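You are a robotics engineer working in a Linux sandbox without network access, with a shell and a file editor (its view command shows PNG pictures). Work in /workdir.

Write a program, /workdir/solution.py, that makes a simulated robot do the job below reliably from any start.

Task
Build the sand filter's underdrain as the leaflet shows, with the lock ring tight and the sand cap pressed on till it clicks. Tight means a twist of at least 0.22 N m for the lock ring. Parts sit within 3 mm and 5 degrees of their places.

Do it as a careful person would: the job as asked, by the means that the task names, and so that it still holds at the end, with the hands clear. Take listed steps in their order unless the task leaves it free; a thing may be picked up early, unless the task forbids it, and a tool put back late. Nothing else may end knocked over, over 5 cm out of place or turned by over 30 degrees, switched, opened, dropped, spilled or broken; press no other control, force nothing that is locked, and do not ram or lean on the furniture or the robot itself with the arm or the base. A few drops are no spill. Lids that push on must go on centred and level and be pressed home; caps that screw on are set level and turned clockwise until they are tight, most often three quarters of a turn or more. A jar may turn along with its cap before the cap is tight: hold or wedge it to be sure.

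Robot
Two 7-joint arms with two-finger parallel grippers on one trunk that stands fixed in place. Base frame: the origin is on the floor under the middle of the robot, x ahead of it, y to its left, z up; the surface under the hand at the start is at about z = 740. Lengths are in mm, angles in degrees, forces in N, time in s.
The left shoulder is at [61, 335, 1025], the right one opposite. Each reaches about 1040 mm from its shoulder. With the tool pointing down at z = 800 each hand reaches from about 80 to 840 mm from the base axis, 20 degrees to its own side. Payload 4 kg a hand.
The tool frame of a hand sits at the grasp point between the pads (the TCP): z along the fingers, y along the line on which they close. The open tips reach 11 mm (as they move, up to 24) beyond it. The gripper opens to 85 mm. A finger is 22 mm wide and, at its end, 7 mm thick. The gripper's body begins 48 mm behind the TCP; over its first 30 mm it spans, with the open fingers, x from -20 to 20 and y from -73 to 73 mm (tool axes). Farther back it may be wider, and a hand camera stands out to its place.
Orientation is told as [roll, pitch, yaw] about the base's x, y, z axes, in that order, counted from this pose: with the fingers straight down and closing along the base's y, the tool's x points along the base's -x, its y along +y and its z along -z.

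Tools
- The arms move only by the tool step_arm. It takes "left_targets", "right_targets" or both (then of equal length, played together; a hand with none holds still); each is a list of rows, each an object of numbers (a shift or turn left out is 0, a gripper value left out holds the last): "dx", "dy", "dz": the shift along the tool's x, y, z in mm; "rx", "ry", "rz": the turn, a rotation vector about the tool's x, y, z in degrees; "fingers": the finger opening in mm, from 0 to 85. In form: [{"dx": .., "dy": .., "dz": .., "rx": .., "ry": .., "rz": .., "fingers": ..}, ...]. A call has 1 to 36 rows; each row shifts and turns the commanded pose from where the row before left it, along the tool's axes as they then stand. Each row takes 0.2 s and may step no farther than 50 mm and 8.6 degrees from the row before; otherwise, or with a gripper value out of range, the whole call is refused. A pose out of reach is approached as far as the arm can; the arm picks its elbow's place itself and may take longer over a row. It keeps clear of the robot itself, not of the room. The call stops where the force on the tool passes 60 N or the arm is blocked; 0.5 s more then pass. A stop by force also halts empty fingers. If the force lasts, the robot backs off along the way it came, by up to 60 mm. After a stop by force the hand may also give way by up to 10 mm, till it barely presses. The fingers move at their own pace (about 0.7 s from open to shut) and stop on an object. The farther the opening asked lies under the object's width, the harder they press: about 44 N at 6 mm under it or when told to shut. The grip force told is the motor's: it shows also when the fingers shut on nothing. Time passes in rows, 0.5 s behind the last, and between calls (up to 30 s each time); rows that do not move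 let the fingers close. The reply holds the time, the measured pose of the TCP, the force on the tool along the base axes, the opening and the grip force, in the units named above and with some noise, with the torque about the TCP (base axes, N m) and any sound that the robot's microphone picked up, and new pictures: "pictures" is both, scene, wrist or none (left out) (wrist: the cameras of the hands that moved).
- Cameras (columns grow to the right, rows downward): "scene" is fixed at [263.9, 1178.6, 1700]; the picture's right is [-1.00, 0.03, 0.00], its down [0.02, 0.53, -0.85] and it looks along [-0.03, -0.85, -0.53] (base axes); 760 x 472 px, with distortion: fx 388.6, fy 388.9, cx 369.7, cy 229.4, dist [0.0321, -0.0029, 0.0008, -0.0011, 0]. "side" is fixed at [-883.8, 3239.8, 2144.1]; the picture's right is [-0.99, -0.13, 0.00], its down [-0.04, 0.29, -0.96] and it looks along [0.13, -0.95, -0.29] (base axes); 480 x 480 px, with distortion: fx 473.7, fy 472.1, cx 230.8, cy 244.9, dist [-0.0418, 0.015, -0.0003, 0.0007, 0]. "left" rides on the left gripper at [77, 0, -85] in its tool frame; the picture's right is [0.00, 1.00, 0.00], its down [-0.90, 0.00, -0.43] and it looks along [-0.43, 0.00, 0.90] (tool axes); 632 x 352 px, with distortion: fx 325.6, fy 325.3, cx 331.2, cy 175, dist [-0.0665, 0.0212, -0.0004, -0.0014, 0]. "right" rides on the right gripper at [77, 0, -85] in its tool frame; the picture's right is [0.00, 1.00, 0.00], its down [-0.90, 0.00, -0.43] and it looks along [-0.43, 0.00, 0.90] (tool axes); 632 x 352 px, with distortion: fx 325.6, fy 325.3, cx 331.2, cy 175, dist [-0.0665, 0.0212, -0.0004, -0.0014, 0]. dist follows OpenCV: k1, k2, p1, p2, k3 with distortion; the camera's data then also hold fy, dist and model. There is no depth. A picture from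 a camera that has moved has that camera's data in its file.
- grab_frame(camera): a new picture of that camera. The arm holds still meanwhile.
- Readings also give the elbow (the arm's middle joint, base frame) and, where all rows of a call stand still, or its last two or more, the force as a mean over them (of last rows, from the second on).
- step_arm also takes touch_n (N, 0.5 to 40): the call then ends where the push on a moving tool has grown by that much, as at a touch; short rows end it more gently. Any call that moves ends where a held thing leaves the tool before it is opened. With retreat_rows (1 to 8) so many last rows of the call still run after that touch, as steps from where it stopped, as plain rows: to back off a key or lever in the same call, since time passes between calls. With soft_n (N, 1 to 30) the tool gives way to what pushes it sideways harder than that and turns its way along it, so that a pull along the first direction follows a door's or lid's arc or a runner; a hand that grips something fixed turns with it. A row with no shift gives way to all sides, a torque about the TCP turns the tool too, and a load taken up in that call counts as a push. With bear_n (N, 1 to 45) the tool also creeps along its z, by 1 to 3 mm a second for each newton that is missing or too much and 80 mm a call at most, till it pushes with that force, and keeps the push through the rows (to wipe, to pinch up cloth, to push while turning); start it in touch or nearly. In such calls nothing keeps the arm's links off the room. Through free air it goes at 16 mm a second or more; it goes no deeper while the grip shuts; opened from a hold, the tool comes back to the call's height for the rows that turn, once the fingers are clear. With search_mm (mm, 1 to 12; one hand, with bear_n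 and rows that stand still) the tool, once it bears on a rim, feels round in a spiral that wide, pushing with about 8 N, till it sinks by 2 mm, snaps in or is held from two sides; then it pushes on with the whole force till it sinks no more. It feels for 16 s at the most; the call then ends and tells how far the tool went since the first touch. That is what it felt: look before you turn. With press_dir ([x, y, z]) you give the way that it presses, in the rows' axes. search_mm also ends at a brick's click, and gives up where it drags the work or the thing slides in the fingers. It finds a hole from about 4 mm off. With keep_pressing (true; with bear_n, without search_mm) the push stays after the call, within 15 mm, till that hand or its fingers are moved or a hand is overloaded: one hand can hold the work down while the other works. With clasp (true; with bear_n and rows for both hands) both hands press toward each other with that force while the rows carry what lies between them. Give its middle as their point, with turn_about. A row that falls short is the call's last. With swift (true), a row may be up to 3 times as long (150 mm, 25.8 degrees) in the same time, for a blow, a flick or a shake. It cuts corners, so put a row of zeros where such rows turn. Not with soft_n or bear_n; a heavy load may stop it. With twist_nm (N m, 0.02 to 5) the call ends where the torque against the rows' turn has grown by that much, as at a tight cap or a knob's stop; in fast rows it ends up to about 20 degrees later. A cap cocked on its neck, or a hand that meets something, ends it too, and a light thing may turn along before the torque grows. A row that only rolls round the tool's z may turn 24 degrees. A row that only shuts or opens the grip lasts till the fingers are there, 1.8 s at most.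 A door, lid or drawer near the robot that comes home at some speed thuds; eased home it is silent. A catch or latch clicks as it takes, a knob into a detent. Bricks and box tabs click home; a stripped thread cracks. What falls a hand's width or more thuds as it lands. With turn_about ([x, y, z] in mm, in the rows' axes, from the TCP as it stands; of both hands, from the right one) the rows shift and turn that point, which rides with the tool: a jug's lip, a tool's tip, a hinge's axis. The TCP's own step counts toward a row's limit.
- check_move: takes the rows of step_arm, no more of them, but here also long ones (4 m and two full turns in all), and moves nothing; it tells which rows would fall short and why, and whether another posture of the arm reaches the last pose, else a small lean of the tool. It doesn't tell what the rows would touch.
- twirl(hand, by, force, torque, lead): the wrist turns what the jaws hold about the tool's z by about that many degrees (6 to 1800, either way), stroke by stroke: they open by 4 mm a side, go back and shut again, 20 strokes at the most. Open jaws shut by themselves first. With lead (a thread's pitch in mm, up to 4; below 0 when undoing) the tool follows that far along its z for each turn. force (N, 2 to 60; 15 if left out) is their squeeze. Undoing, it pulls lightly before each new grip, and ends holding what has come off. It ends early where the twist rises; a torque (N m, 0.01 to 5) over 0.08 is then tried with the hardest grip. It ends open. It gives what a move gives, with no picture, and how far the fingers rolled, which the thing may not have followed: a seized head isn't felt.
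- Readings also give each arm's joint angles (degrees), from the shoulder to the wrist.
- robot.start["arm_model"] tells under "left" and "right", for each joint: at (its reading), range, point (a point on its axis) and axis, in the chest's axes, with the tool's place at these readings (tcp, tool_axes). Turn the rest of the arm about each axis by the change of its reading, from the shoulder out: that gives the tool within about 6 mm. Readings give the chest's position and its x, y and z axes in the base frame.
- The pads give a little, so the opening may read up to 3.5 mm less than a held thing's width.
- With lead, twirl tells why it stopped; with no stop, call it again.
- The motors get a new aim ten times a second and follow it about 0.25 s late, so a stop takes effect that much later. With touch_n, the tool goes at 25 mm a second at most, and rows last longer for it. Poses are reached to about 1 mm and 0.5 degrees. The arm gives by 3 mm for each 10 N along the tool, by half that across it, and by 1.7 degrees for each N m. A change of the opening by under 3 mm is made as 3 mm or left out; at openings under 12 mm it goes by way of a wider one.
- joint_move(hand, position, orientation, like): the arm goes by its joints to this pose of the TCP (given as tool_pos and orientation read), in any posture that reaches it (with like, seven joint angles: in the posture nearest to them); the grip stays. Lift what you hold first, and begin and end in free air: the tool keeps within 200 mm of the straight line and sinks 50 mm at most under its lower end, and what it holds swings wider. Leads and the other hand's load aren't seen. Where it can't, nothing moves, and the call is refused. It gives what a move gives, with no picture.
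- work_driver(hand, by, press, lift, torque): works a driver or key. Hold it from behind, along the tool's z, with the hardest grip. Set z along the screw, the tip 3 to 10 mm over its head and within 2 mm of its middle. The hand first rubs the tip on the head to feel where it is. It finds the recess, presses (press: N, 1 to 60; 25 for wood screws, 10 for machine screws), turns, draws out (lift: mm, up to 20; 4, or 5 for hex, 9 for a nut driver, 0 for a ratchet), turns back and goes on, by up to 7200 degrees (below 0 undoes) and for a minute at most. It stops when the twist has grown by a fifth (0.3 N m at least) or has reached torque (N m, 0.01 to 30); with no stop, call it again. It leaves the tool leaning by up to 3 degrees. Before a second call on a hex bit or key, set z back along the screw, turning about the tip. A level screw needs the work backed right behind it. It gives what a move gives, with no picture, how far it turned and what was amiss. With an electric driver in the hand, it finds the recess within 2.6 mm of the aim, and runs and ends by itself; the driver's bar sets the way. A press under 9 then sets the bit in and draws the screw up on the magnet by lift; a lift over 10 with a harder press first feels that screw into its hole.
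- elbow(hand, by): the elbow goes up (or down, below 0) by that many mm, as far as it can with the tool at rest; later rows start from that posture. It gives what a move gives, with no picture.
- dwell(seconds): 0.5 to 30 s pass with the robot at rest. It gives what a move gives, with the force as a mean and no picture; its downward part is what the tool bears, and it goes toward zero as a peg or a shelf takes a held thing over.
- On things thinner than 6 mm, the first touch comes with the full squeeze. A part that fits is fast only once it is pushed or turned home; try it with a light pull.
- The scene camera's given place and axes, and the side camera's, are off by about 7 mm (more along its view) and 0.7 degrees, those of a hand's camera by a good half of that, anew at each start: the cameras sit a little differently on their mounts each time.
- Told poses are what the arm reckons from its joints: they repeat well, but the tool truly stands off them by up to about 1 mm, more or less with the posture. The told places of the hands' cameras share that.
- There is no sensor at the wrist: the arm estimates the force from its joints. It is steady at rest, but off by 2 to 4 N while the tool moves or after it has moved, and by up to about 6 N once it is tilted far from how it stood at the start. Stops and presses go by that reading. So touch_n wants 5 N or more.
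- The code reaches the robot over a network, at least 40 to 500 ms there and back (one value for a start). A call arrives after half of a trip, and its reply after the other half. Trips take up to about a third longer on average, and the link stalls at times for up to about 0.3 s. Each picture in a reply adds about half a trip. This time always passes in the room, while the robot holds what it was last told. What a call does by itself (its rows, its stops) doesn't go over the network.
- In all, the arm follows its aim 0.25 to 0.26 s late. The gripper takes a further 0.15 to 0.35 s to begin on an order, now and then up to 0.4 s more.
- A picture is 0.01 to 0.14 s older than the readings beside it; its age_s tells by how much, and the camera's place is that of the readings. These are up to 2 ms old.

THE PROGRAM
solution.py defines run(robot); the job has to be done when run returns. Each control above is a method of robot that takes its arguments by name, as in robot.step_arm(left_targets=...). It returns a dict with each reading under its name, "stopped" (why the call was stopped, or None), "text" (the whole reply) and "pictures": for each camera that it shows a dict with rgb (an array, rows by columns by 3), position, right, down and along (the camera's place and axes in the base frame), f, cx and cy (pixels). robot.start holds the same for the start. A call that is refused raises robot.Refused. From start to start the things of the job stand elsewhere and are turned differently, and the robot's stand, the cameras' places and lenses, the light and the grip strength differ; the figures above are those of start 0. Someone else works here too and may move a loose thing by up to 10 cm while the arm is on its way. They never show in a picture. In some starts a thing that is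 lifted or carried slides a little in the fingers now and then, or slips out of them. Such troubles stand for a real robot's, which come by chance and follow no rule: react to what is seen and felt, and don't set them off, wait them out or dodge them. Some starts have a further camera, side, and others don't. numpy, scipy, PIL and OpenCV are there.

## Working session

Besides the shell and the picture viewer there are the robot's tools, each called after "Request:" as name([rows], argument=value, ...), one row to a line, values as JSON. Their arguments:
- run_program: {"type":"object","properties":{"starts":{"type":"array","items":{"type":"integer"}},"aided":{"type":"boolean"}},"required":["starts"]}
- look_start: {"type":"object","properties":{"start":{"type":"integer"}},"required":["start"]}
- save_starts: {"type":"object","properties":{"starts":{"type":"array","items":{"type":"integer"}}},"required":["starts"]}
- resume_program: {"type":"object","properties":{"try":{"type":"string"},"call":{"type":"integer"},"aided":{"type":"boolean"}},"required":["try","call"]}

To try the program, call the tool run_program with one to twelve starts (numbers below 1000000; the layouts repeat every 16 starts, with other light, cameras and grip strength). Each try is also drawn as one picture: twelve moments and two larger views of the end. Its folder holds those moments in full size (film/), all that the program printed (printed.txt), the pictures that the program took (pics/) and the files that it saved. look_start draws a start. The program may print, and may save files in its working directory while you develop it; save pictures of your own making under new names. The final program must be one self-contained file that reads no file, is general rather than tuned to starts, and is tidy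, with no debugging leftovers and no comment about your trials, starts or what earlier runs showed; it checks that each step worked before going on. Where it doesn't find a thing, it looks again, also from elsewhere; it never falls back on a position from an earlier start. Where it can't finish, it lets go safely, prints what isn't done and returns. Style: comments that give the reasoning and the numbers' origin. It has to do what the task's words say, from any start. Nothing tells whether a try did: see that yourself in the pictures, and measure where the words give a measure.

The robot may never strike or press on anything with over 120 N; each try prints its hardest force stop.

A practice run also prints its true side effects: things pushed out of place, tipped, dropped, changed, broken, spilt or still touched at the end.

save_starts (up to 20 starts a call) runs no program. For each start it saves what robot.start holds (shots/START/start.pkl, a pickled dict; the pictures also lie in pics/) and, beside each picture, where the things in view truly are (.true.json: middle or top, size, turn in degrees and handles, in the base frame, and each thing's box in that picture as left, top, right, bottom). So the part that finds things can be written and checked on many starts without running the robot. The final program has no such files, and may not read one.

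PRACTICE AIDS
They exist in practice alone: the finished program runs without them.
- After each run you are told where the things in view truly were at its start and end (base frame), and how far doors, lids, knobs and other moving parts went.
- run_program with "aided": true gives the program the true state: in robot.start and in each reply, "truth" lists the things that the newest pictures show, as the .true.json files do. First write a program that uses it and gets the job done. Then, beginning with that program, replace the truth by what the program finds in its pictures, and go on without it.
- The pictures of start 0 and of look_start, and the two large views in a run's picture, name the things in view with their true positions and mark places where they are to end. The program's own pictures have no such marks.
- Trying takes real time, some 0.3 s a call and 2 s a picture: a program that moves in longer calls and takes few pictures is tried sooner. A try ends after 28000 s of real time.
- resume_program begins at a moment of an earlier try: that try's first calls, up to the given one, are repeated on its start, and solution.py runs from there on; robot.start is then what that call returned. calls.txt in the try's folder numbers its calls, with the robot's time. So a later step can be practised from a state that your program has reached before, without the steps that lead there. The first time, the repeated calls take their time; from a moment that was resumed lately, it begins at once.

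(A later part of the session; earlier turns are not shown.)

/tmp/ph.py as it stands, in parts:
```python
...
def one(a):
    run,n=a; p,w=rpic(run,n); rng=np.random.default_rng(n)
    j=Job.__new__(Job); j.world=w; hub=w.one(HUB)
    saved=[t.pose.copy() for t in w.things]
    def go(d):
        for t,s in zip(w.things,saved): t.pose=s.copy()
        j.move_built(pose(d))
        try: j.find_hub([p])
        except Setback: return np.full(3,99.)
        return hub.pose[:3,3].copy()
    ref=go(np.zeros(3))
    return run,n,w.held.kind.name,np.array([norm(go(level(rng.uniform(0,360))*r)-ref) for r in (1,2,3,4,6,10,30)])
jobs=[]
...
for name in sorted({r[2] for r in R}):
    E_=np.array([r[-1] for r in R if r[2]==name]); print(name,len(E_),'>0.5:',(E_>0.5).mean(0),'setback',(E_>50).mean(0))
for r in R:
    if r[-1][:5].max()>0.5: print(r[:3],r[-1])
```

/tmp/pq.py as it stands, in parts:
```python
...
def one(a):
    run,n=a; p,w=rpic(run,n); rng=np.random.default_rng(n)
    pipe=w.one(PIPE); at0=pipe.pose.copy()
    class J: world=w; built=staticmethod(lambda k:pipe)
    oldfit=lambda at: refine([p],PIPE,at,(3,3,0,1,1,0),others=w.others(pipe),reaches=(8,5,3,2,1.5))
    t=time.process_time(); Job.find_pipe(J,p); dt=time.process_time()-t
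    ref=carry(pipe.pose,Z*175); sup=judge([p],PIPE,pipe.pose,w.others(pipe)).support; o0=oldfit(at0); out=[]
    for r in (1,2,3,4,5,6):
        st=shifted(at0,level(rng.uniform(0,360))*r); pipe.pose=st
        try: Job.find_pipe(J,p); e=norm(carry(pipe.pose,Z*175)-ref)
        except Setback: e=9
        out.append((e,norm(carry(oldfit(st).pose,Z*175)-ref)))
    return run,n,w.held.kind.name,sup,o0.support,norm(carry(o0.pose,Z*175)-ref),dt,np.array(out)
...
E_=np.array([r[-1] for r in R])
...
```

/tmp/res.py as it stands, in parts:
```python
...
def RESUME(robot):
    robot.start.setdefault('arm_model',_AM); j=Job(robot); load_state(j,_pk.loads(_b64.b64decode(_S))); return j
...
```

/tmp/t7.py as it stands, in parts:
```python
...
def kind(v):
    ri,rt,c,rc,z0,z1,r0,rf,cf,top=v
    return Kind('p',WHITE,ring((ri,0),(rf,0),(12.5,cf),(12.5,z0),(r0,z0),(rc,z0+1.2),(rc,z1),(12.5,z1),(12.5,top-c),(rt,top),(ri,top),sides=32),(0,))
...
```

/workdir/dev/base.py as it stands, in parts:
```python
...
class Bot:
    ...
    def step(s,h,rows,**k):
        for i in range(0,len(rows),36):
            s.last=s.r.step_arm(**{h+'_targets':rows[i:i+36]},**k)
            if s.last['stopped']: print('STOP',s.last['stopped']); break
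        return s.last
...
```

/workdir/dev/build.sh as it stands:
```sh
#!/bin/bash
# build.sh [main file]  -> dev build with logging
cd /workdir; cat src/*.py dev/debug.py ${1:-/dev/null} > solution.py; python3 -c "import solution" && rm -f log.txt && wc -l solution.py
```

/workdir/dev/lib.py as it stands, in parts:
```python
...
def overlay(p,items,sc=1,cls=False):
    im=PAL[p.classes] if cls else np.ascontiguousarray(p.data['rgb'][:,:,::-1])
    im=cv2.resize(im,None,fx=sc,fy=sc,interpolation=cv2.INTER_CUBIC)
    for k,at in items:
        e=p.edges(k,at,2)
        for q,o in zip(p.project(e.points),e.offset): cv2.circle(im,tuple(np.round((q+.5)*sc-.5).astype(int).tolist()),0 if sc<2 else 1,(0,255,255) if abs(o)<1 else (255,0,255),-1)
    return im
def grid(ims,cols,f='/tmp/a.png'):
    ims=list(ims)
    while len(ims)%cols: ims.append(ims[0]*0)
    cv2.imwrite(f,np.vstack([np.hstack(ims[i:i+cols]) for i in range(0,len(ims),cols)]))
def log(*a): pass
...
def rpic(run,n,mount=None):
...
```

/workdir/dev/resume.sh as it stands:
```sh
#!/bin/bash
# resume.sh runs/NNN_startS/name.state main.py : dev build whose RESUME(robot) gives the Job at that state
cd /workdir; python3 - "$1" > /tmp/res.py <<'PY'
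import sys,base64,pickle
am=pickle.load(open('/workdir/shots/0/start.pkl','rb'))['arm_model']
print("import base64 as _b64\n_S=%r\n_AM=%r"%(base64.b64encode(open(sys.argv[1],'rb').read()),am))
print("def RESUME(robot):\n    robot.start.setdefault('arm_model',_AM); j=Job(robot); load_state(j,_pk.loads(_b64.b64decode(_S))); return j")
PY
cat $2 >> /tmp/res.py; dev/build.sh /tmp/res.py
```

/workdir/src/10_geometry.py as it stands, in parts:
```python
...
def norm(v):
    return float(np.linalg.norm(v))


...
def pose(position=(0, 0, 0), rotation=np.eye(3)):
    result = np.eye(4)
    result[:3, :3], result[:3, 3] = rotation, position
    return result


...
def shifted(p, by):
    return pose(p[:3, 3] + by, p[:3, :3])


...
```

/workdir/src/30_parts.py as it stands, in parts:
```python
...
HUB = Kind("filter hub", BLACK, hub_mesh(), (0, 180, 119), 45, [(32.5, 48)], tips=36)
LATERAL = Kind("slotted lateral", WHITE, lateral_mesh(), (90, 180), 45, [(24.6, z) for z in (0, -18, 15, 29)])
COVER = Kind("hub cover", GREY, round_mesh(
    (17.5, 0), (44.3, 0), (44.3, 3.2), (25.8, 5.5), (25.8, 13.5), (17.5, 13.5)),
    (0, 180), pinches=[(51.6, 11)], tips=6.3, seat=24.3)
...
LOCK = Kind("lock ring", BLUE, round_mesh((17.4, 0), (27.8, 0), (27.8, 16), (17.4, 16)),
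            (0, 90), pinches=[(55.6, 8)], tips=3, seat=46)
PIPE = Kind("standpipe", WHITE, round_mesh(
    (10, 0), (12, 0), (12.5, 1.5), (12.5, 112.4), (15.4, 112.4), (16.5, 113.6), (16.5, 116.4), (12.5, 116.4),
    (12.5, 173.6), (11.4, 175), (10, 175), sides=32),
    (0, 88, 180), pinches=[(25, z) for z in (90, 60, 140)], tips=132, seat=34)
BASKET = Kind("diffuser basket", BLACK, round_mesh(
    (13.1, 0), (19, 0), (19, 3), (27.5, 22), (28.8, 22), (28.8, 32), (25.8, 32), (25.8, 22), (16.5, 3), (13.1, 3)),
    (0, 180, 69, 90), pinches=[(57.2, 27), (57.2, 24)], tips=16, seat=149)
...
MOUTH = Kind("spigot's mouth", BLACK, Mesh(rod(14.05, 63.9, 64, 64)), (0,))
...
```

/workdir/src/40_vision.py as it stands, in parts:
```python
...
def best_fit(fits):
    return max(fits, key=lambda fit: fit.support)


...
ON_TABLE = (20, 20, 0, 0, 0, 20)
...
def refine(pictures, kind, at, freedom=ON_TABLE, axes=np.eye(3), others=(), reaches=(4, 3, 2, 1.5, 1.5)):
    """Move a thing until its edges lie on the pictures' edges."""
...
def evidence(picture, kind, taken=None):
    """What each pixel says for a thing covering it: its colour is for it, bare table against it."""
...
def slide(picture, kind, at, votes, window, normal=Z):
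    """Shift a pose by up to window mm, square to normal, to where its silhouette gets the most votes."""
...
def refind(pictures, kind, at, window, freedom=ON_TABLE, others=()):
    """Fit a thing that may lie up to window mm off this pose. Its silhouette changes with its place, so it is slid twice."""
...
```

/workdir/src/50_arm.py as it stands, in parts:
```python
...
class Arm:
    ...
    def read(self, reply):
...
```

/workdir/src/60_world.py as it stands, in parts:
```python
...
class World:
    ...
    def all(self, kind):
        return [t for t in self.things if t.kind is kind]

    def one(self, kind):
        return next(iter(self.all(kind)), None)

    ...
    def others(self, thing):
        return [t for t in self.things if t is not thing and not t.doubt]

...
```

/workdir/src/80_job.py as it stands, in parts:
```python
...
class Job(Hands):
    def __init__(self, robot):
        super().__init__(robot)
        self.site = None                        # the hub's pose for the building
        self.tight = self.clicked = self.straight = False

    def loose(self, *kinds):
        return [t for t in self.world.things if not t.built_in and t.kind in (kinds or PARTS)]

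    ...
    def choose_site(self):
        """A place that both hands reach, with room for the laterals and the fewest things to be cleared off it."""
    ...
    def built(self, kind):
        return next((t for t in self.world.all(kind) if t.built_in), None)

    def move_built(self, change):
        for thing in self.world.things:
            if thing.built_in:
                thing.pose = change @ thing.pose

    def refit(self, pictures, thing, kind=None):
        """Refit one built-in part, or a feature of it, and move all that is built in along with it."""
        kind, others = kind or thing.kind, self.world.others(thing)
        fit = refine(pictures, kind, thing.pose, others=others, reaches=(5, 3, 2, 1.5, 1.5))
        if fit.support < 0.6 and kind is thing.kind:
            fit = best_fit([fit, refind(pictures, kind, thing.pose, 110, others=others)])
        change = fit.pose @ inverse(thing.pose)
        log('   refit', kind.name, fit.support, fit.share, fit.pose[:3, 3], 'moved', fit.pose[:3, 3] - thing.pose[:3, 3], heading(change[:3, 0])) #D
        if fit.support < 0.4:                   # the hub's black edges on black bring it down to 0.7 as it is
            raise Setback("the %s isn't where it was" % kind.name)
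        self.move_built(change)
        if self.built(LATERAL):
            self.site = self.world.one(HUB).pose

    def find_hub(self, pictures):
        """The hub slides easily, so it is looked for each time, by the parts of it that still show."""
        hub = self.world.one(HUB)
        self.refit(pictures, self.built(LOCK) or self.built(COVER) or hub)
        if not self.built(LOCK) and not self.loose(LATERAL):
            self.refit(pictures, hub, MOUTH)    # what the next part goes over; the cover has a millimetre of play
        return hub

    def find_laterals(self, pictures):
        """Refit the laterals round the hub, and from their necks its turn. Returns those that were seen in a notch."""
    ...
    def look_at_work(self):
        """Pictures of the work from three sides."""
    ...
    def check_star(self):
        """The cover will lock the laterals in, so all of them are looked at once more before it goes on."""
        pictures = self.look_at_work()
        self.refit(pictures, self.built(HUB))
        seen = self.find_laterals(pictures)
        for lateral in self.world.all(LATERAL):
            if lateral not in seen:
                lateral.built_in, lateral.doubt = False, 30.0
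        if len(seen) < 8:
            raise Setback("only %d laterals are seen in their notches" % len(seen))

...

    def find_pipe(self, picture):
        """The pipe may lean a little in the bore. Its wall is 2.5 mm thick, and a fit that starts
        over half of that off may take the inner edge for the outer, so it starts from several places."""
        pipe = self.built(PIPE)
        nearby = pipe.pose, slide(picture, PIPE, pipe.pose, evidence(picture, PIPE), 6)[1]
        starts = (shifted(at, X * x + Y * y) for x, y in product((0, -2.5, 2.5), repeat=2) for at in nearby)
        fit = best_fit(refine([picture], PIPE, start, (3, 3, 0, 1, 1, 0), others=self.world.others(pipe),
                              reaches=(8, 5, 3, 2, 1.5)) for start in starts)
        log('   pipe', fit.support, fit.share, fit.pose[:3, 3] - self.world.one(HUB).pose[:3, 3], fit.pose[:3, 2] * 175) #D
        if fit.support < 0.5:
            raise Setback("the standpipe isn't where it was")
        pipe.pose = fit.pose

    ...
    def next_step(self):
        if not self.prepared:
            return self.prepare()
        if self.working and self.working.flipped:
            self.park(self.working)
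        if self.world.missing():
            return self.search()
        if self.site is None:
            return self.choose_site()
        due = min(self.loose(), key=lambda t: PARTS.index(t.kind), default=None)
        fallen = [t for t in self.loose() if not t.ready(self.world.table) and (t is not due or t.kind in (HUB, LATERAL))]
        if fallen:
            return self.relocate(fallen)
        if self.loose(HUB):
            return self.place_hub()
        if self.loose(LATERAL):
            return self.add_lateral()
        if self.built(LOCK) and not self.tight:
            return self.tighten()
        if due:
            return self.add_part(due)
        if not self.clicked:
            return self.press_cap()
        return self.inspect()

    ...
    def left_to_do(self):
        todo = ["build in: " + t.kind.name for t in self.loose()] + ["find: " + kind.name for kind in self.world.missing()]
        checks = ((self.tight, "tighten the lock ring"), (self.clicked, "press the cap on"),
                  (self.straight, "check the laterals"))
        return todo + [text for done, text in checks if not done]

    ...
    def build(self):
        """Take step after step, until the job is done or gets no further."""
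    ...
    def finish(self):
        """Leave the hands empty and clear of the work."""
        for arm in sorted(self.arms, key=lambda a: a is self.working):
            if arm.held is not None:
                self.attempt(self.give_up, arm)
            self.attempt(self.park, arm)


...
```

```bash
cd /workdir && export OMP_NUM_THREADS=1 OPENBLAS_NUM_THREADS=1 && cat > /tmp/pi.py <<'E'
import sys; sys.path.insert(0,'/workdir/dev')
from lib import *
ims=[]
for run,n in [('030_start8', 70),('031_start12', 63),('031_start13', 67),('032_start97', 78),('032_start98', 73),('034_start111', 76),('034_start114', 80),('034_start115', 90)]:
    p,w=rpic(run,n); hub=w.one(HUB); oth=w.others(hub); out=[]
    for d in [(0,0),(1,0),(-1,0),(0,1),(0,-1),(3,0),(0,3)]:
        f=refine([p],HUB,shifted(hub.pose,np.array([*d,0.])),others=oth,reaches=(5,3,2,1.5,1.5))
        m=refine([p],MOUTH,f.pose,others=oth,reaches=(5,3,2,1.5,1.5))
        out.append('%.2f/%.2f(%.1f,%.1f|%.1f,%.1f)'%(f.support,m.support,*(f.pose[:2,3]-hub.pose[:2,3]),*(m.pose[:2,3]-hub.pose[:2,3])))
    print(run,n,' '.join(out))
    ims.append(overlay(p,[(HUB,hub.pose)]))
grid(ims,3)
E
python3 /tmp/pi.py; grep -n "MOUTH" src/30_parts.py
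```

```text
030_start8 70 0.69/1.00(0.8,-0.5|0.9,-0.6) 0.72/1.00(0.9,-0.5|0.9,-0.6) 0.37/0.51(-1.1,0.6|-0.8,0.4) 0.26/0.44(-0.3,1.1|0.2,0.7) 0.68/1.00(0.8,-0.5|0.9,-0.6) 0.30/0.46(2.9,-0.2|3.2,0.1) 0.34/0.49(-0.1,2.4|0.5,1.5)
031_start12 63 0.63/1.00(0.8,0.3|0.9,0.4) 0.73/1.00(0.9,0.3|0.9,0.4) 0.34/0.55(-1.2,-0.3|-1.3,-0.4) 0.64/1.00(0.8,0.4|0.9,0.4) 0.34/0.54(0.2,-0.9|0.0,-1.6) 0.40/0.44(3.1,0.5|3.4,0.4) 0.33/0.47(0.1,2.6|0.1,2.7)
031_start13 67 0.65/1.00(0.5,0.0|0.8,-0.0) 0.69/1.00(0.6,0.0|0.8,-0.0) 0.48/1.00(-0.2,0.0|0.8,-0.0) 0.68/1.00(0.5,0.2|0.8,-0.0) 0.67/1.00(0.5,-0.0|0.8,-0.0) 0.35/0.41(2.8,-0.1|2.8,-0.2) 0.38/0.48(0.0,2.2|-0.3,1.9)
032_start97 78 0.74/1.00(0.0,1.0|0.2,0.9) 0.73/1.00(0.1,0.9|0.2,0.9) 0.61/1.00(-0.5,0.8|0.2,0.9) 0.75/1.00(0.0,1.0|0.2,0.9) 0.39/0.37(-0.1,-1.0|-0.1,-1.1) 0.37/0.49(2.2,0.3|2.2,0.4) 0.42/0.57(-0.2,3.2|-0.1,3.3)
032_start98 73 0.76/1.00(0.5,0.0|0.7,-0.1) 0.72/1.00(0.6,-0.0|0.7,-0.1) 0.34/1.00(-0.8,0.1|0.7,-0.1) 0.70/1.00(0.5,0.1|0.7,-0.1) 0.77/1.00(0.6,-0.1|0.7,-0.1) 0.39/0.52(2.7,0.1|3.0,0.2) 0.39/0.63(0.3,2.4|0.4,2.3)
034_start111 76 0.78/1.00(0.2,0.9|0.6,1.2) 0.77/1.00(0.3,0.9|0.6,1.2) 0.34/0.45(-1.2,-0.4|-1.2,-0.4) 0.75/1.00(0.2,1.0|0.6,1.2) 0.33/0.43(-0.4,-0.8|-0.3,-1.1) 0.33/0.38(2.6,0.1|2.7,0.3) 0.29/0.80(0.0,2.8|0.4,1.4)
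034_start114 80 0.68/1.00(-0.5,-0.5|-0.3,-0.7) 0.67/1.00(-0.3,-0.5|-0.3,-0.7) 0.68/1.00(-0.6,-0.5|-0.3,-0.7) 0.31/0.49(-0.0,1.1|0.2,1.5) 0.68/1.00(-0.5,-0.5|-0.3,-0.7) 0.32/0.48(2.0,-0.2|1.9,-0.3) 0.26/0.48(-0.4,2.3|-0.4,1.8)
034_start115 90 0.71/1.00(1.1,-0.4|1.3,-0.6) 0.75/1.00(1.2,-0.5|1.3,-0.6) 0.45/0.48(-0.9,0.4|-0.8,0.3) 0.37/0.40(-0.4,0.8|-0.4,0.9) 0.73/1.00(1.1,-0.5|1.3,-0.6) 0.35/0.51(3.3,-0.1|3.4,0.1) 0.29/0.44(0.2,2.3|0.6,1.7)
94:MOUTH = Kind("spigot's mouth", BLACK, Mesh(rod(14.05, 63.9, 64, 64)), (0,))
```

View /tmp/a.png

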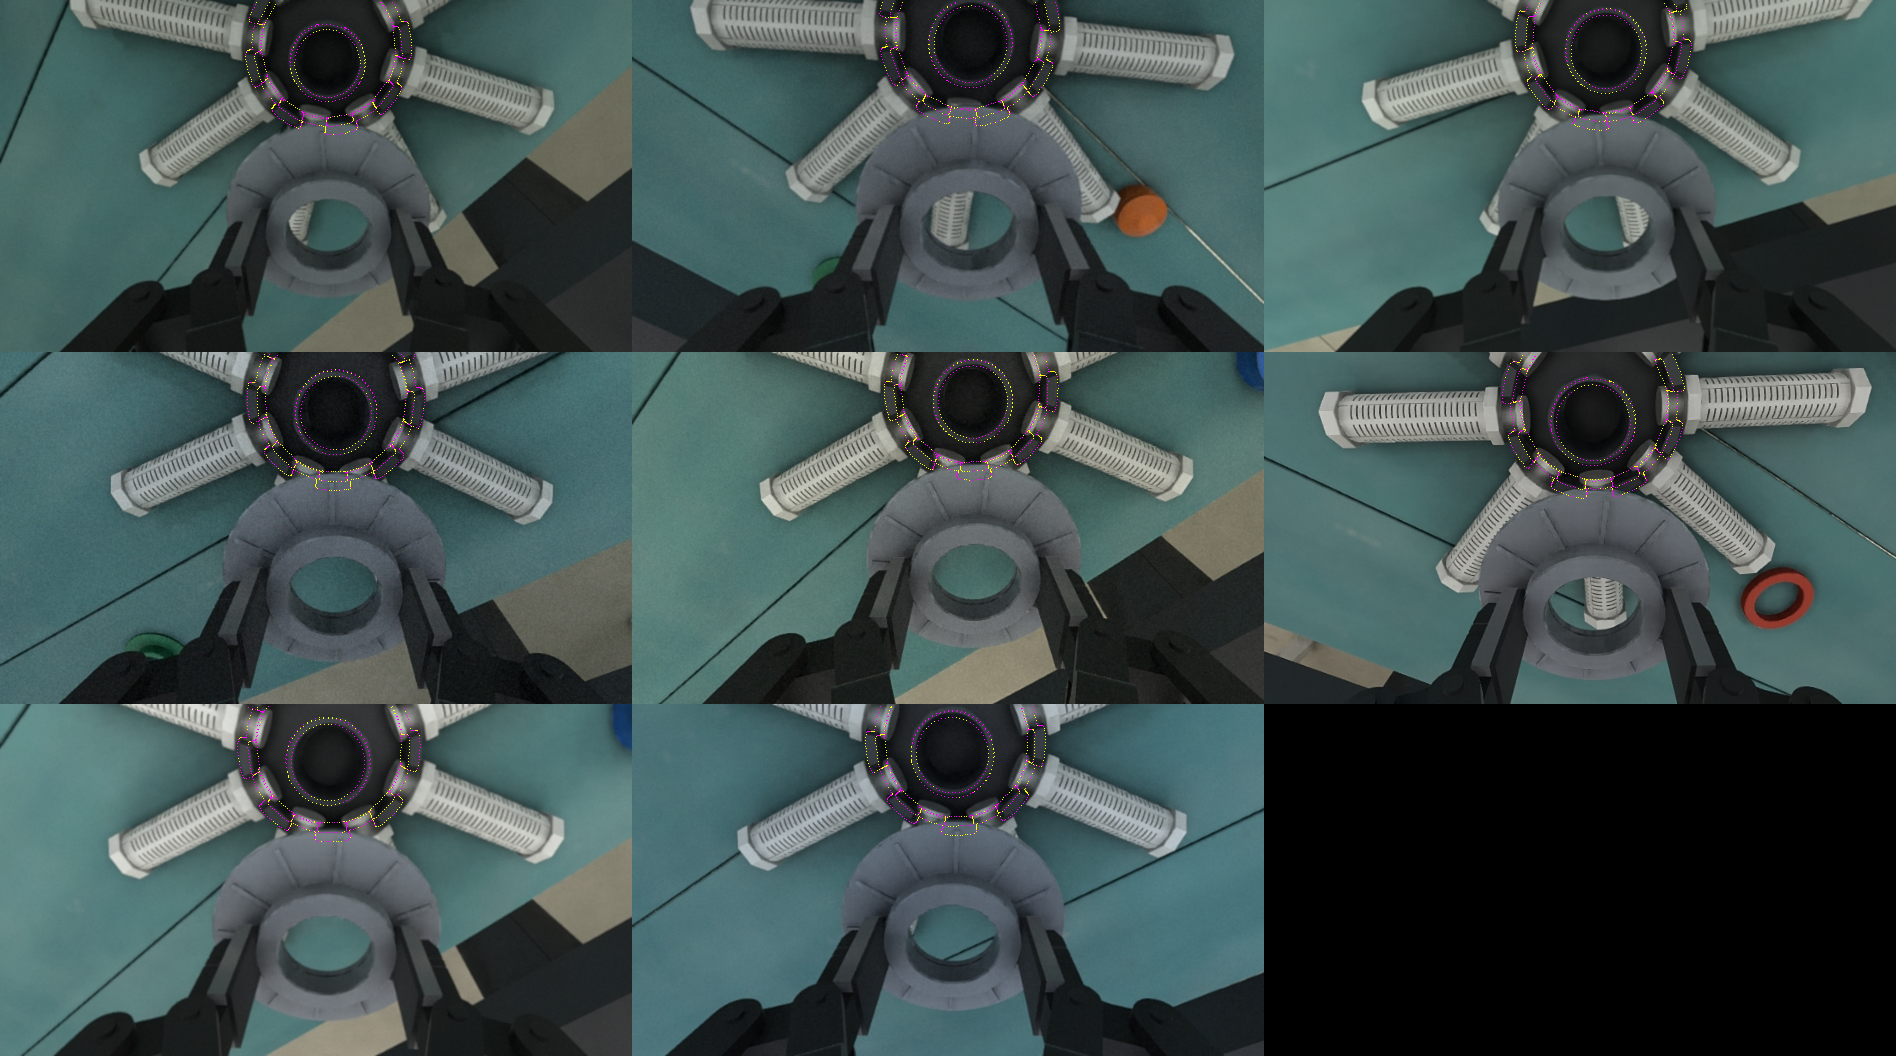

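```bash
cd /workdir && sed -n 1,43p src/40_vision.py; sed -n '/^def refind/,/^def /p' src/40_vision.py; sed -n '/^def refine/,+3p' src/40_vision.py; grep -n "^FREE\|^ON_TABLE\|^PROPPED\|^WIDE" src/*.py; sed -n '/    def search/,/^class\|^# ---/p' src/70_hands.py | head -70
```

```text
# ---------------------------------------------------------------------------
# Seeing. Only the hand cameras are used: the fixed ones may stand metres away.
# ---------------------------------------------------------------------------

# The hand camera's given place and axes (right, down, along) in the tool frame.
GIVEN_MOUNT = pose((77, 0, -85), turn(Y * -25.5) @ turn(Z * 90))


def tip_reach(opening):
    """How far the finger tips stand beyond the TCP: they swing on links 57 long (11 open, 24 shut)."""
    return np.sqrt(57.1 ** 2 - (opening / 2 - 4.9) ** 2) - 32.5


def finger_blocks(opening):
    """Corners of the convex blocks of both fingers that show in the hand's picture."""
    tip, y = tip_reach(opening), opening / 2
    blocks = [[(11, y, tip), (11, y + 7, tip), (11, y, tip - 38), (11, y + 7, tip - 38)],
              [(8, y + 7, tip - 6), (8, y + 13, tip - 6), (8, y + 7, tip - 38), (8, y + 15, tip - 38)],
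              [(17, y + 1, tip - 37), (17, y + 14, tip - 37), (12, y + 34, tip - 45), (12, y + 45, -55), (20, y / 2, -55)]]
    return [np.array([(front * x, side * y, z) for x, y, z in block for front in (-1, 1)])
            for block in blocks for side in (-1, 1)]


def colour_classes(rgb):
    """Each pixel's colour class, and the table's brightness.

    Light and colour cast differ, so colours are taken as log ratios to the teal table's.
    Each limit lies about midway between the two classes that it parts."""
    log = np.log(cv2.GaussianBlur(rgb, (0, 0), 0.9) + 6)
    red, blue, bright = log[..., 0] - log[..., 1], log[..., 2] - log[..., 1], log[..., 1]
    table = (red < -0.17) & (red > -0.55) & (np.abs(blue) < 0.14) & (bright > 4.1)
    base = (-0.36, -0.02, 4.75)
    if table.sum() > 3000:
        base = np.median(red[table]), np.median(blue[table]), np.percentile(bright[table], 60)
    red, blue, bright = red - base[0], blue - base[1], bright - base[2]
    classes = np.select(
        [(red < -0.3) & (bright > 0.15), blue > 0.25, (blue < -0.13) & (red < 0.03), (blue < -0.35) & (blue < -1.15 * red),
         (red > 0.55) & (blue < -0.4 * red), red > 0.6, (bright < -0.62) & (red > 0.12), bright < -1.05,
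         (red > 0.18) & (blue > 0.022), red > 0.18],
        [HIDDEN, BLUE, GREEN, YELLOW, ORANGE, RED, BLACK, BLACK, GREY, WHITE], TEAL)      # the first is pool water
    return classes.astype(np.uint8), float(np.exp(base[2]))


def refind(pictures, kind, at, window, freedom=ON_TABLE, others=()):
    """Fit a thing that may lie up to window mm off this pose. Its silhouette changes with its place, so it is slid twice."""
    picture = max(pictures, key=lambda p: p.edges(kind, at, 1).share)
    votes = evidence(picture, kind)
    for reach in (window, 4):
        at = slide(picture, kind, at, votes, reach)[1]
    return refine(pictures, kind, at, freedom, others=others)


def right_way_round(pictures, fit, freedom, others):
def refine(pictures, kind, at, freedom=ON_TABLE, axes=np.eye(3), others=(), reaches=(4, 3, 2, 1.5, 1.5)):
    """Move a thing until its edges lie on the pictures' edges."""
    freedom, total = np.array(freedom, float), np.zeros(6)
    if not kind.period:                         # a round thing's turn about its axis doesn't show
src/40_vision.py:191:ON_TABLE = (20, 20, 0, 0, 0, 20)
src/40_vision.py:192:FREE = (10, 10, 10, 10, 10, 10)
src/40_vision.py:193:PROPPED = (6, 6, 1.5, 5, 5, 5)                  # one picture tells little of the height
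src/40_vision.py:194:WIDE = (5, 4, 3, 2, 1.5, 1.5)                   # pixels searched in each round of a fit from a rough start
    def search(self):
        """Look for what is missing: first round where it was last seen, then over the whole table."""
        for thing in self.world.things:
            if thing.doubt:
                self.world.locate(thing, self.look_round(thing))
        self.searches += 1                      # each search looks from other places
        for arm in self.arms:
            if self.world.missing():
                pictures = self.overview(self.use(arm), wrap(self.searches * 47, 120), self.searches * 17 % 40)
                for picture in pictures:
                    self.world.observe(picture)
                for thing in self.world.things:
                    if thing.doubt:
                        self.world.locate(thing, pictures)
        if self.world.missing():
            raise Setback("not found: " + ", ".join(kind.name for kind in self.world.missing()))
```

```bash
cd /workdir && export OMP_NUM_THREADS=1 OPENBLAS_NUM_THREADS=1 && python3 - <<'E'
p='src/40_vision.py'; s=open(p).read()
s=s.replace('''def right_way_round(pictures, fit, freedom, others):''','''def refine_around(pictures, kind, at, freedom=ON_TABLE, others=()):
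    """Fit a thing that is seen close up. From over 1.5 mm off, a fit may take the inner edge of a thin
    wall for the outer one, so it starts from nine places 2 mm apart, and the best one is taken further."""
    def fit_from(start):
        return refine(pictures, kind, start, freedom, others=others, reaches=(5, 3, 2, 1.5, 1.5))

    best = best_fit(fit_from(shifted(at, X * x + Y * y)) for x, y in product((0, -2, 2), repeat=2))
    return fit_from(best.pose)


def right_way_round(pictures, fit, freedom, others):''',1)
open(p,'w').write(s)
p='src/80_job.py'; s=open(p).read()
old=s[s.index("    def find_pipe(self, picture):"):s.index("        log('   pipe', fit.support")]
new='''    def find_pipe(self, picture):
        """The pipe may lean a little in the bore, and the two hands see it up to 2 mm apart."""
        pipe = self.built(PIPE)
        starts = pipe.pose, slide(picture, PIPE, pipe.pose, evidence(picture, PIPE), 6)[1]
        fit = best_fit(refine_around([picture], PIPE, at, (3, 3, 0, 1, 1, 0), self.world.others(pipe)) for at in starts)
'''
s=s.replace(old,new)
s=s.replace('''        fit = refine(pictures, kind, thing.pose, others=others, reaches=(5, 3, 2, 1.5, 1.5))
        if fit.support < 0.6 and kind is thing.kind:
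            fit = best_fit([fit, refind(pictures, kind, thing.pose, 110, others=others)])
''','''        fit = refine_around(pictures, kind, thing.pose, others=others)
        if fit.support < 0.6 and kind is thing.kind:
            elsewhere = refind(pictures, kind, thing.pose, 110, others=others).pose
            fit = best_fit([fit, refine_around(pictures, kind, elsewhere, others=others)])
''')
open(p,'w').write(s)
E
sed -i "s/t=time.process_time(); Job.find_pipe/t=time.process_time(); Job.find_pipe/" /tmp/pq.py; python3 - <<'E'
s=open('/tmp/ph.py').read()
s=s.replace("    ref=go(np.zeros(3))\n","""    t0=time.process_time(); ref=go(np.zeros(3)); dt=time.process_time()-t0
    import lib
    keep=lib.refine_around
    lib.refine_around=lambda pictures,kind,at,freedom=ON_TABLE,others=(): refine(pictures,kind,at,freedom,others=others,reaches=(5,3,2,1.5,1.5))
    old=go(np.zeros(3)); lib.refine_around=keep
""").replace("return run,n,w.held.kind.name,np.array","return run,n,w.held.kind.name,norm(old-ref),dt,np.array")
s=s.replace("'setback',(E_>50).mean(0))","'setback',(E_>50).mean(0),'vs old',np.percentile([r[3] for r in R if r[2]==name],[50,90,100]),'time',max(r[4] for r in R if r[2]==name))").replace("print(r[:3],r[-1])","print(r[:3],round(r[3],2),r[-1])")
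open('/tmp/ph.py','w').write(s)
E
(python3 /tmp/pq.py > /tmp/pq.out 2>&1; python3 /tmp/ph.py > /tmp/ph.out 2>&1; cat /tmp/pq.out /tmp/ph.out)
```

```text
Still running in the background as job /tmp/bash_jobs.1000/e34df7d1c94e (pid 6994).
```

```bash
cat /tmp/pq.out /tmp/ph.out
```

```text
90
share >0.5mm off, new [0.   0.   0.02 0.03 0.16 0.14] old [0.11 0.57 0.88 0.98 1.   1.  ]
time 0.43156548356666663 0.5486080069999986 min support [np.float64(0.79), np.float64(0.82), np.float64(0.83), np.float64(0.83), np.float64(0.85), np.float64(0.86), np.float64(0.87), np.float64(0.87)]
('030_start10', 96, 'diffuser shield') [0.94 0.94 0.02] [0.01 0.01 0.01 3.77 3.74 3.77]
('030_start8', 98, 'sand cap') [1.   0.99 0.01] [0.01 0.02 0.01 0.   0.02 9.  ]
('030_start9', 104, 'diffuser shield') [0.97 0.97 0.  ] [0.   0.   0.   0.   4.57 4.58]
('031_start12', 87, 'diffuser shield') [0.95 0.95 0.01] [0.   0.   0.   3.03 3.   0.01]
('031_start15', 100, 'diffuser shield') [0.97 0.97 0.01] [0.01 0.   0.01 0.   1.22 4.35]
('032_start101', 116, 'diffuser shield') [0.97 0.98 0.01] [0.01 0.01 0.02 0.02 3.39 2.29]
('032_start102', 116, 'diffuser shield') [0.98 0.98 0.  ] [0.   0.   0.01 0.07 2.27 2.06]
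('032_start103', 89, 'diffuser shield') [0.97 0.98 0.01] [0.   0.01 0.01 0.43 3.92 0.01]
('032_start96', 117, 'diffuser shield') [0.97 0.97 0.01] [0.01 0.01 0.01 0.06 3.91 3.93]
('032_start96', 121, 'sand cap') [1.   0.98 0.03] [0.01 0.01 0.02 0.   0.02 9.  ]
('032_start97', 109, 'diffuser shield') [0.93 0.93 0.  ] [0.   0.   0.   0.   3.21 0.  ]
('032_start99', 94, 'diffuser shield') [1. 1. 0.] [0.   0.   0.   0.05 1.53 0.  ]
('034_start105', 87, 'diffuser basket') [0.92 0.87 0.68] [0.   0.   0.   0.   0.05 0.  ]
('034_start105', 91, 'diffuser shield') [0.88 0.97 0.02] [0.   0.   0.   0.   3.99 0.01]
('034_start106', 98, 'diffuser shield') [0.92 0.92 0.  ] [0.01 0.01 0.   0.02 0.01 4.46]
('034_start108', 92, 'sand cap') [0.96 0.95 0.02] [0.   0.02 0.02 0.01 0.01 2.05]
('034_start110', 110, 'sand cap') [0.98 0.98 0.  ] [0.01 0.   0.01 0.01 0.   9.  ]
('034_start111', 105, 'diffuser shield') [0.98 0.98 0.07] [0.01 0.   0.03 0.02 3.75 0.01]
('034_start112', 94, 'diffuser shield') [0.95 0.95 0.  ] [0.   0.   0.   0.   3.95 0.  ]
('034_start112', 98, 'sand cap') [0.98 0.98 0.  ] [0.01 0.   0.01 0.01 0.   9.  ]
('043_start203', 102, 'diffuser shield') [0.98 0.98 0.  ] [0.01 0.   0.01 0.   0.01 4.53]
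('043_start209', 106, 'diffuser basket') [0.85 0.86 0.01] [0.   0.   1.32 0.01 0.   0.01]
('043_start209', 110, 'diffuser shield') [0.98 0.98 0.  ] [0.   0.   2.88 2.81 2.8  0.  ]
214
hub cover 33 >0.5: [0. 0. 0. 0. 0. 0. 0.] setback [0. 0. 0. 0. 0. 0. 0.] vs old [0.   0.   0.01] time 1.165199565000023
lock ring 33 >0.5: [0. 0. 0. 0. 0. 0. 0.] setback [0. 0. 0. 0. 0. 0. 0.] vs old [0. 0. 0.] time 0.7866980029999695
sealing ring 31 >0.5: [0. 0. 0. 0. 0. 0. 0.] setback [0. 0. 0. 0. 0. 0. 0.] vs old [0.   0.   0.01] time 0.4858477550000089
slotted lateral 86 >0.5: [0.   0.   0.   0.01 0.   0.   0.4 ] setback [0.   0.   0.   0.   0.   0.   0.33] vs old [0.03 0.19 0.73] time 0.4896357069999908
standpipe 31 >0.5: [0.03 0.   0.   0.03 0.1  0.1  0.  ] setback [0. 0. 0. 0. 0. 0. 0.] vs old [0.02 0.19 0.41] time 0.21735636399999692
('030_start10', 45, 'slotted lateral') 0.04 [0.02 0.02 0.01 0.71 0.01 0.02 0.41]
('032_start96', 109, 'standpipe') 0.07 [0.48 0.17 0.19 0.57 0.48 0.53 0.43]
('032_start97', 94, 'standpipe') 0.26 [0.41 0.42 0.39 0.18 0.69 0.73 0.39]
('034_start112', 86, 'standpipe') 0.02 [0.53 0.27 0.25 0.36 0.39 0.21 0.31]
('034_start113', 97, 'standpipe') 0.13 [0.23 0.3  0.36 0.26 0.64 0.46 0.14]
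('043_start209', 98, 'standpipe') 0.21 [0.12 0.22 0.23 0.28 0.53 1.07 0.32]
```

```bash
cd /workdir && export OMP_NUM_THREADS=1 OPENBLAS_NUM_THREADS=1 && python3 - <<'E'
p='src/80_job.py'; s=open(p).read()
s=s.replace('''        starts = pipe.pose, slide(picture, PIPE, pipe.pose, evidence(picture, PIPE), 6)[1]
''','''        starts = [pipe.pose] + [shifted(pipe.pose, X * x + Y * y) for x, y in product((-3, 3), repeat=2)]
''')
s=s.replace('''        self.tight = self.clicked = self.straight = False
''','''        self.tight = self.clicked = self.straight = self.astray = False
''')
s=s.replace('''        if fit.support < 0.4:                   # the hub's black edges on black bring it down to 0.7 as it is
''','''        self.astray = fit.support < 0.4         # the hub's black edges on black bring it down to 0.7 as it is
        if self.astray:
''')
s=s.replace('''    def find_hub(self, pictures):
        """The hub slides easily, so it is looked for each time, by the parts of it that still show."""
        hub = self.world.one(HUB)
        self.refit(pictures, self.built(LOCK) or self.built(COVER) or hub)
        if not self.built(LOCK) and not self.loose(LATERAL):
''','''    def find_hub(self, pictures, close=True):
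        """The hub slides easily, so it is looked for each time, by the parts of it that still show."""
        hub = self.world.one(HUB)
        self.refit(pictures, self.built(LOCK) or self.built(COVER) or hub)
        if close and not self.built(LOCK) and not self.loose(LATERAL):
''')
s=s.replace('''        self.refit(pictures, self.built(HUB))
        seen = self.find_laterals(pictures)
        for lateral in self.world.all(LATERAL):''','''        self.find_hub(pictures, close=False)
        seen = self.find_laterals(pictures)
        for lateral in self.world.all(LATERAL):''')
s=s.replace('''        if self.site is None:
            return self.choose_site()
''','''        if self.site is None:
            return self.choose_site()
        if self.astray:                         # the work wasn't found from close by
            return self.find_hub(self.look_at_work(), close=False)
''')
open(p,'w').write(s)
E
grep -n "astray\|close" src/80_job.py; cat dev/debug.py | head -70; cat dev/m_b.py; ls runs/046_start313/*.state; grep -n "STATE\|state" runs/046_start313/log.txt | head -30
```

```text
31:        self.tight = self.clicked = self.straight = self.astray = False
157:        self.astray = fit.support < 0.4         # the hub's black edges on black bring it down to 0.7 as it is
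158:        if self.astray:
164:    def find_hub(self, pictures, close=True):
168:        if close and not self.built(LOCK) and not self.loose(LATERAL):
286:        self.find_hub(pictures, close=False)
524:            raise Setback("the fingers didn't close on the lock ring")
656:        if self.astray:                         # the work wasn't found from close by
657:            return self.find_hub(self.look_at_work(), close=False)
# ---- dev only: logging
import pickle as _pk, time as _tm
np.set_printoptions(precision=2,suppress=True,linewidth=170)
_N=[0]; _JOB=[None]
_LOG=open('log.txt','w',buffering=1) if __name__!='solution' or True else None
def log(*a): print('[%.0f]'%max(x.reply['clock'] for x in _JOB[0].arms) if _JOB[0] else '',*[round(float(v),2) if isinstance(v,(float,np.floating)) else v for v in a],file=_LOG)
_look=Arm.look
def _look2(self):
    p=_look(self); _N[0]+=1; p.n=_N[0]
    w=_JOB[0].world
    d={k:v for k,v in p.data.items() if k!='rgb'}
    cv2.imwrite('p%03d.png'%p.n,np.asarray(p.data['rgb'])[:,:,::-1])
    _pk.dump(dict(data=d,tool=p.tool,opening=self.opening,mount=None if self.mount is GIVEN_MOUNT else self.mount,table=w.table,border=w.border,side=self.side,
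        things=[(t.kind.name,t.pose,t.built_in,t.doubt,t is self.held) for t in w.things]),open('p%03d.pkl'%p.n,'wb'))
    log('  pic',p.n,self.side,self.tool[:3,3])
    return p
Arm.look=_look2
_follow=Arm.follow
def _follow2(self,poses,fingers=None,**o):
    r=_follow(self,poses,fingers,**o)
    known=('left','right','chest','clock','stopped in')
    extra=[l for l in self.reply['text'].split('\n') if not l.startswith(known) or 'short' in l]
    if r and 'changed by as much' not in r: extra.append(r)
    if extra: log('   follow',self.side,o,self.tool[:3,3],'F',self.force,'open',self.opening,' | '.join(extra)[:330])
    return r
Arm.follow=_follow2
_call=Arm.call
def _call2(self,c,**a):
    r=_call(self,c,**a)
    log('   call',c,a,self.tool[:3,3],self.joints,'F',self.force,' | '.join(l for l in r['text'].split('\n') if not l.startswith(('left','right','chest','clock')))[:500]); return r
Arm.call=_call2
_init=Job.__init__
_C=[0]
class _Count:
    def __init__(s,r): s.r=r
    def __getattr__(s,k):
        v=getattr(s.r,k)
        if k in('start','Refused'): return v
        def f(*a,**b):
            _C[0]+=1; return v(*a,**b)
        return f
def _init2(self,robot): _init(self,_Count(robot)); _JOB[0]=self
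Job.__init__=_init2
def dump_world(w):
    for t in w.things: log('    ',t.kind.name,t.middle,'tilt',angle_between(t.axis,Z),'yaw',heading(t.axis if t.kind is LATERAL else t.pose[:3,0]),'doubt',t.doubt)
def save_state(job,name):
    w=job.world; extra={k:v for k,v in job.__dict__.items() if k not in ('robot','arms','left','right','world','working','misses')}
    _pk.dump(dict(table=w.table,border=w.border,things=[(t.kind.name,{k:v for k,v in t.__dict__.items() if k!='kind'}) for t in w.things],
      extra=extra,working=job.working and job.working.side,n=_N[0],arms=[(a.mount,getattr(a,'table',740),a.aim,(a.grip,a.bias),w.things.index(a.held) if a.held else None) for a in job.arms]),open(name+'.state','wb'))
    log('STATE',name,'calls',_C[0])
def load_state(job,s):
    K={k.name:k for k in PARTS+(HOLDER,LEAFLET)}; w=job.world; w.table,w.border=s['table'],s['border']; w.things=[]
    for n,d in s['things']: t=Thing(K[n],None); t.__dict__.update(d); w.things.append(t)
    for a,(m,t,aim,g,h) in zip(job.arms,s['arms']): a.mount,a.table,a.aim,(a.grip,a.bias),a.held=m,t,aim,g if isinstance(g,tuple) else (g,np.eye(4)),None if h is None else w.things[h]
    job.prepared=True
    for a in job.arms: a.pinched=a.opening
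    job.__dict__.update(s['extra']); job.working=s['working'] and getattr(job,s['working']); _N[0]=s['n']
_TRUTH=[None]
class _Count:
    def __init__(s,r): s.r=r
    def __getattr__(s,k):
        v=getattr(s.r,k)
        if k in('start','Refused'): return v
        def f(*a,**b):
            _C[0]+=1; r=v(*a,**b)
            if r.get('truth'): _TRUTH[0]=r['truth']
            return r
        return f
def truth(*names):
    t=_TRUTH[0]
def run(robot):
    import traceback
    j=RESUME(robot)
    try: j.build(); j.finish(); print(j.left_to_do())
    except Exception: print(traceback.format_exc()[-900:]); log(traceback.format_exc())
runs/046_start313/s00.state
runs/046_start313/s01.state
runs/046_start313/s02.state
runs/046_start313/s03.state
runs/046_start313/s04.state
runs/046_start313/s05.state
runs/046_start313/s06.state
runs/046_start313/s07.state
runs/046_start313/s08.state
runs/046_start313/s09.state
runs/046_start313/s10.state
runs/046_start313/s11.state
runs/046_start313/s12.state
runs/046_start313/s13.state
runs/046_start313/s14.state
runs/046_start313/s15.state
runs/046_start313/s16.state
runs/046_start313/s17.state
runs/046_start313/s18.state
runs/046_start313/s19.state
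runs/046_start313/s20.state
runs/046_start313/s21.state
runs/046_start313/s22.state
runs/046_start313/s23.state
runs/046_start313/s24.state
runs/046_start313/s25.state
runs/046_start313/s26.state
41:[120] STATE s00 calls 51
42:[120] STATE s01 calls 51
44:[120] STATE s02 calls 51
57:[148] STATE s03 calls 64
67:[167] STATE s04 calls 76
83:[188] STATE s05 calls 91
102:[210] STATE s06 calls 109
120:[233] STATE s07 calls 126
136:[253] STATE s08 calls 141
154:[277] STATE s09 calls 158
169:[299] STATE s10 calls 172
173:[305] STATE s11 calls 174
192:[334] STATE s12 calls 194
196:[340] STATE s13 calls 196
211:[354] STATE s14 calls 205
223:[374] STATE s15 calls 217
244:[414] STATE s16 calls 239
263:[444] STATE s17 calls 256
288:[474] STATE s18 calls 281
311:[506] STATE s19 calls 303
361:[607] STATE s20 calls 367
380:[634] STATE s21 calls 384
399:[659] STATE s22 calls 401
417:[681] STATE s23 calls 417
436:[704] STATE s24 calls 434
445:[713] STATE s25 calls 441
466:[726] STATE s26 calls 447
```

```bash
cd /workdir && export OMP_NUM_THREADS=1 OPENBLAS_NUM_THREADS=1; cat > dev/m_astray.py <<'E'
def run(robot):
    import traceback
    j=RESUME(robot); step=j.next_step; done=set()
    def shove(tag,d):
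        if tag not in done: done.add(tag); j.move_built(pose(np.array([*d,0.]))); print('belief shifted',tag,d)
    def step2():
        if len(j.loose(LATERAL))<=4: shove('lateral',(-25,40))
        if j.built(COVER): shove('cover',(30,20))
        if j.tight: shove('tight',(-30,-30))
        if j.built(PIPE): shove('pipe',(4,-3))
        if j.built(BASKET): shove('basket',(-15,20))
        return step()
    j.next_step=step2
    try: j.build(); j.finish(); print(j.left_to_do())
    except Exception: print(traceback.format_exc()[-900:]); log(traceback.format_exc())
E
dev/resume.sh runs/046_start313/s07.state dev/m_astray.py
```

```text
2458 solution.py
```

Request:
resume_program(try="046_start313", call=126, aided=true)

```text
start 313: the program ran to its end; ended at 252 s after 14 calls; force stops 0; side effects: none; picture: runs/066_start313/film.png
truly, at the start (base frame, mm): filter hub middle [581.0, -119.0, 772.0], turned -171.0 degrees; slotted lateral middle [519.0, 190.0, 754.0], turned -168.0 degrees; slotted lateral middle [400.0, 226.0, 754.0], turned 109.0 degrees; slotted lateral middle [730.0, 104.0, 754.0], turned 114.0 degrees; slotted lateral middle [655.0, -4.0, 754.0], turned -179.0 degrees; slotted lateral middle [600.0, 79.0, 754.0], turned 159.0 degrees; slotted lateral middle [510.0, -18.0, 754.0], turned -177.0 degrees; slotted lateral middle [659.0, 217.0, 754.0], turned -19.0 degrees; slotted lateral middle [623.0, 360.0, 754.0], turned 71.0 degrees; hub cover middle [421.0, -385.0, 747.0], turned 97.0 degrees; sealing ring middle [413.0, -40.0, 744.0], turned 173.0 degrees; standpipe middle [750.0, -473.0, 827.0], turned 15.0 degrees; diffuser basket middle [619.0, -256.0, 756.0], turned 119.0 degrees; diffuser shield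 middle [480.0, -255.0, 746.0], turned 80.0 degrees; lock ring middle [429.0, -509.0, 748.0], turned 94.0 degrees; sand cap middle [529.0, -366.0, 751.0], turned -81.0 degrees
truly, at the end (base frame, mm): filter hub middle [560.0, 59.0, 772.0], turned 174.0 degrees; slotted lateral middle [477.0, 69.0, 754.0], turned 173.0 degrees; slotted lateral middle [400.0, 226.0, 754.0], turned 109.0 degrees; slotted lateral middle [569.0, 143.0, 754.0], turned 83.0 degrees; slotted lateral middle [508.0, 125.0, 754.0], turned 129.0 degrees; slotted lateral middle [500.0, 260.0, 754.0], turned -171.0 degrees; slotted lateral middle [494.0, 6.0, 754.0], turned -141.0 degrees; slotted lateral middle [659.0, 217.0, 754.0], turned -19.0 degrees; slotted lateral middle [623.0, 360.0, 754.0], turned 71.0 degrees; hub cover middle [421.0, -385.0, 747.0], turned 97.0 degrees; sealing ring middle [413.0, -40.0, 744.0], turned 173.0 degrees; standpipe middle [750.0, -473.0, 827.0], turned 15.0 degrees; diffuser basket middle [619.0, -256.0, 756.0], turned 119.0 degrees; diffuser shield middle [480.0, -255.0, 746.0], turned 80.0 degrees; lock ring middle [429.0, -509.0, 748.0], turned 94.0 degrees; sand cap middle [529.0, -366.0, 751.0], turned -81.0 degrees
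0]+=1; save_state(job,'s%02d'%_M[0])
              ~~~~~~~~~~^^^^^^^^^^^^^^^^^^^
  File "solution.py", line 2399, in save_state
    _pk.dump(dict(table=w.table,border=w.border,things=[(t.kind.name,{k:v for k,v in t.__dict__.items() if k!='kind'}) for t in w.things],
    ~~~~~~~~^^^^^^^^^^^^^^^^^^^^^^^^^^^^^^^^^^^^^^^^^^^^^^^^^^^^^^^^^^^^^^^^^^^^^^^^^^^^^^^^^^^^^^^^^^^^^^^^^^^^^^^^^^^^^^^^^^^^^^^^^^^^^^
      extra=extra,working=job.working and job.working.side,n=_N[0],arms=[(a.mount,getattr(a,'table',740),a.aim,(a.grip,a.bias),w.things.index(a.held) if a.held else None) for a in job.arms]),open(name+'.state','wb'))
      ^^^^^^^^^^^^^^^^^^^^^^^^^^^^^^^^^^^^^^^^^^^^^^^^^^^^^^^^^^^^^^^^^^^^^^^^^^^^^^^^^^^^^^^^^^^^^^^^^^^^^^^^^^^^^^^^^^^^^^^^^^^^^^^^^^^^^^^^^^^^^^^^^^^^^^^^^^^^^^^^^^^^^^^^^^^^^^^^^^^^^^^^^^^^^^^^^^^^^^^^^^^^^^^^^^
AttributeError: Can't get local object 'run.<locals>.step2'
```

```bash
cd /workdir && export OMP_NUM_THREADS=1 OPENBLAS_NUM_THREADS=1 && sed -i 's/    j.next_step=step2/    Job.next_step=lambda self: step2()/' dev/m_astray.py && dev/resume.sh runs/046_start313/s07.state dev/m_astray.py
```

```text
2458 solution.py
```

Request:
resume_program(try="046_start313", call=126, aided=true)

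```text
start 313: the program ran to its end; ended at 952 s after 488 calls; force stops 0; side effects: none; picture: runs/067_start313/film.png
truly, at the start (base frame, mm): filter hub middle [581.0, -119.0, 772.0], turned -171.0 degrees; slotted lateral middle [519.0, 190.0, 754.0], turned -168.0 degrees; slotted lateral middle [400.0, 226.0, 754.0], turned 109.0 degrees; slotted lateral middle [730.0, 104.0, 754.0], turned 114.0 degrees; slotted lateral middle [655.0, -4.0, 754.0], turned -179.0 degrees; slotted lateral middle [600.0, 79.0, 754.0], turned 159.0 degrees; slotted lateral middle [510.0, -18.0, 754.0], turned -177.0 degrees; slotted lateral middle [659.0, 217.0, 754.0], turned -19.0 degrees; slotted lateral middle [623.0, 360.0, 754.0], turned 71.0 degrees; hub cover middle [421.0, -385.0, 747.0], turned 97.0 degrees; sealing ring middle [413.0, -40.0, 744.0], turned 173.0 degrees; standpipe middle [750.0, -473.0, 827.0], turned 15.0 degrees; diffuser basket middle [619.0, -256.0, 756.0], turned 119.0 degrees; diffuser shield middle [480.0, -255.0, 746.0], turned 80.0 degrees; lock ring middle [429.0, -509.0, 748.0], turned 94.0 degrees; sand cap middle [529.0, -366.0, 751.0], turned -81.0 degrees
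truly, at the end (base frame, mm): filter hub middle [562.0, 60.0, 772.0], turned 150.0 degrees; slotted lateral middle [488.0, 101.0, 754.0], turned 151.0 degrees; slotted lateral middle [642.0, 82.0, 754.0], turned 16.0 degrees; slotted lateral middle [603.0, 133.0, 754.0], turned 62.0 degrees; slotted lateral middle [539.0, 141.0, 754.0], turned 106.0 degrees; slotted lateral middle [520.0, -13.0, 754.0], turned -120.0 degrees; slotted lateral middle [480.0, 38.0, 754.0], turned -165.0 degrees; slotted lateral middle [584.0, -21.0, 754.0], turned -75.0 degrees; slotted lateral middle [635.0, 18.0, 754.0], turned -29.0 degrees; hub cover middle [562.0, 60.0, 771.0], turned 118.0 degrees; standpipe middle [562.0, 60.0, 861.0], turned 63.0 degrees; diffuser basket middle [563.0, 60.0, 905.0], turned 144.0 degrees; sand cap middle [529.0, -366.0, 751.0], turned -81.0 degrees; pipe holder middle [680.0, -385.0, 753.0], turned -90.0 degrees
belief shifted lateral (-25, 40)
Setback: the hub has been moved
Setback: the slotted lateral isn't where it was
Setback: the slotted lateral isn't between the fingers
belief shifted cover (30, 20)
The lock ring holds a twist of 0.34 N m.
belief shifted tight (-30, -30)
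belief shifted pipe (4, -3)
belief shifted basket (-15, 20)
Setback: the standpipe isn't where it was
Setback: the standpipe isn't where it was
Setback: the standpipe isn't where it was
Setback: the standpipe isn't where it was
Setback: the standpipe isn't where it was
Setback: the standpipe isn't where it was
Setback: the standpipe isn't where it was
['build in: sand cap', 'build in: diffuser shield', 'press the cap on', 'check the laterals']
```

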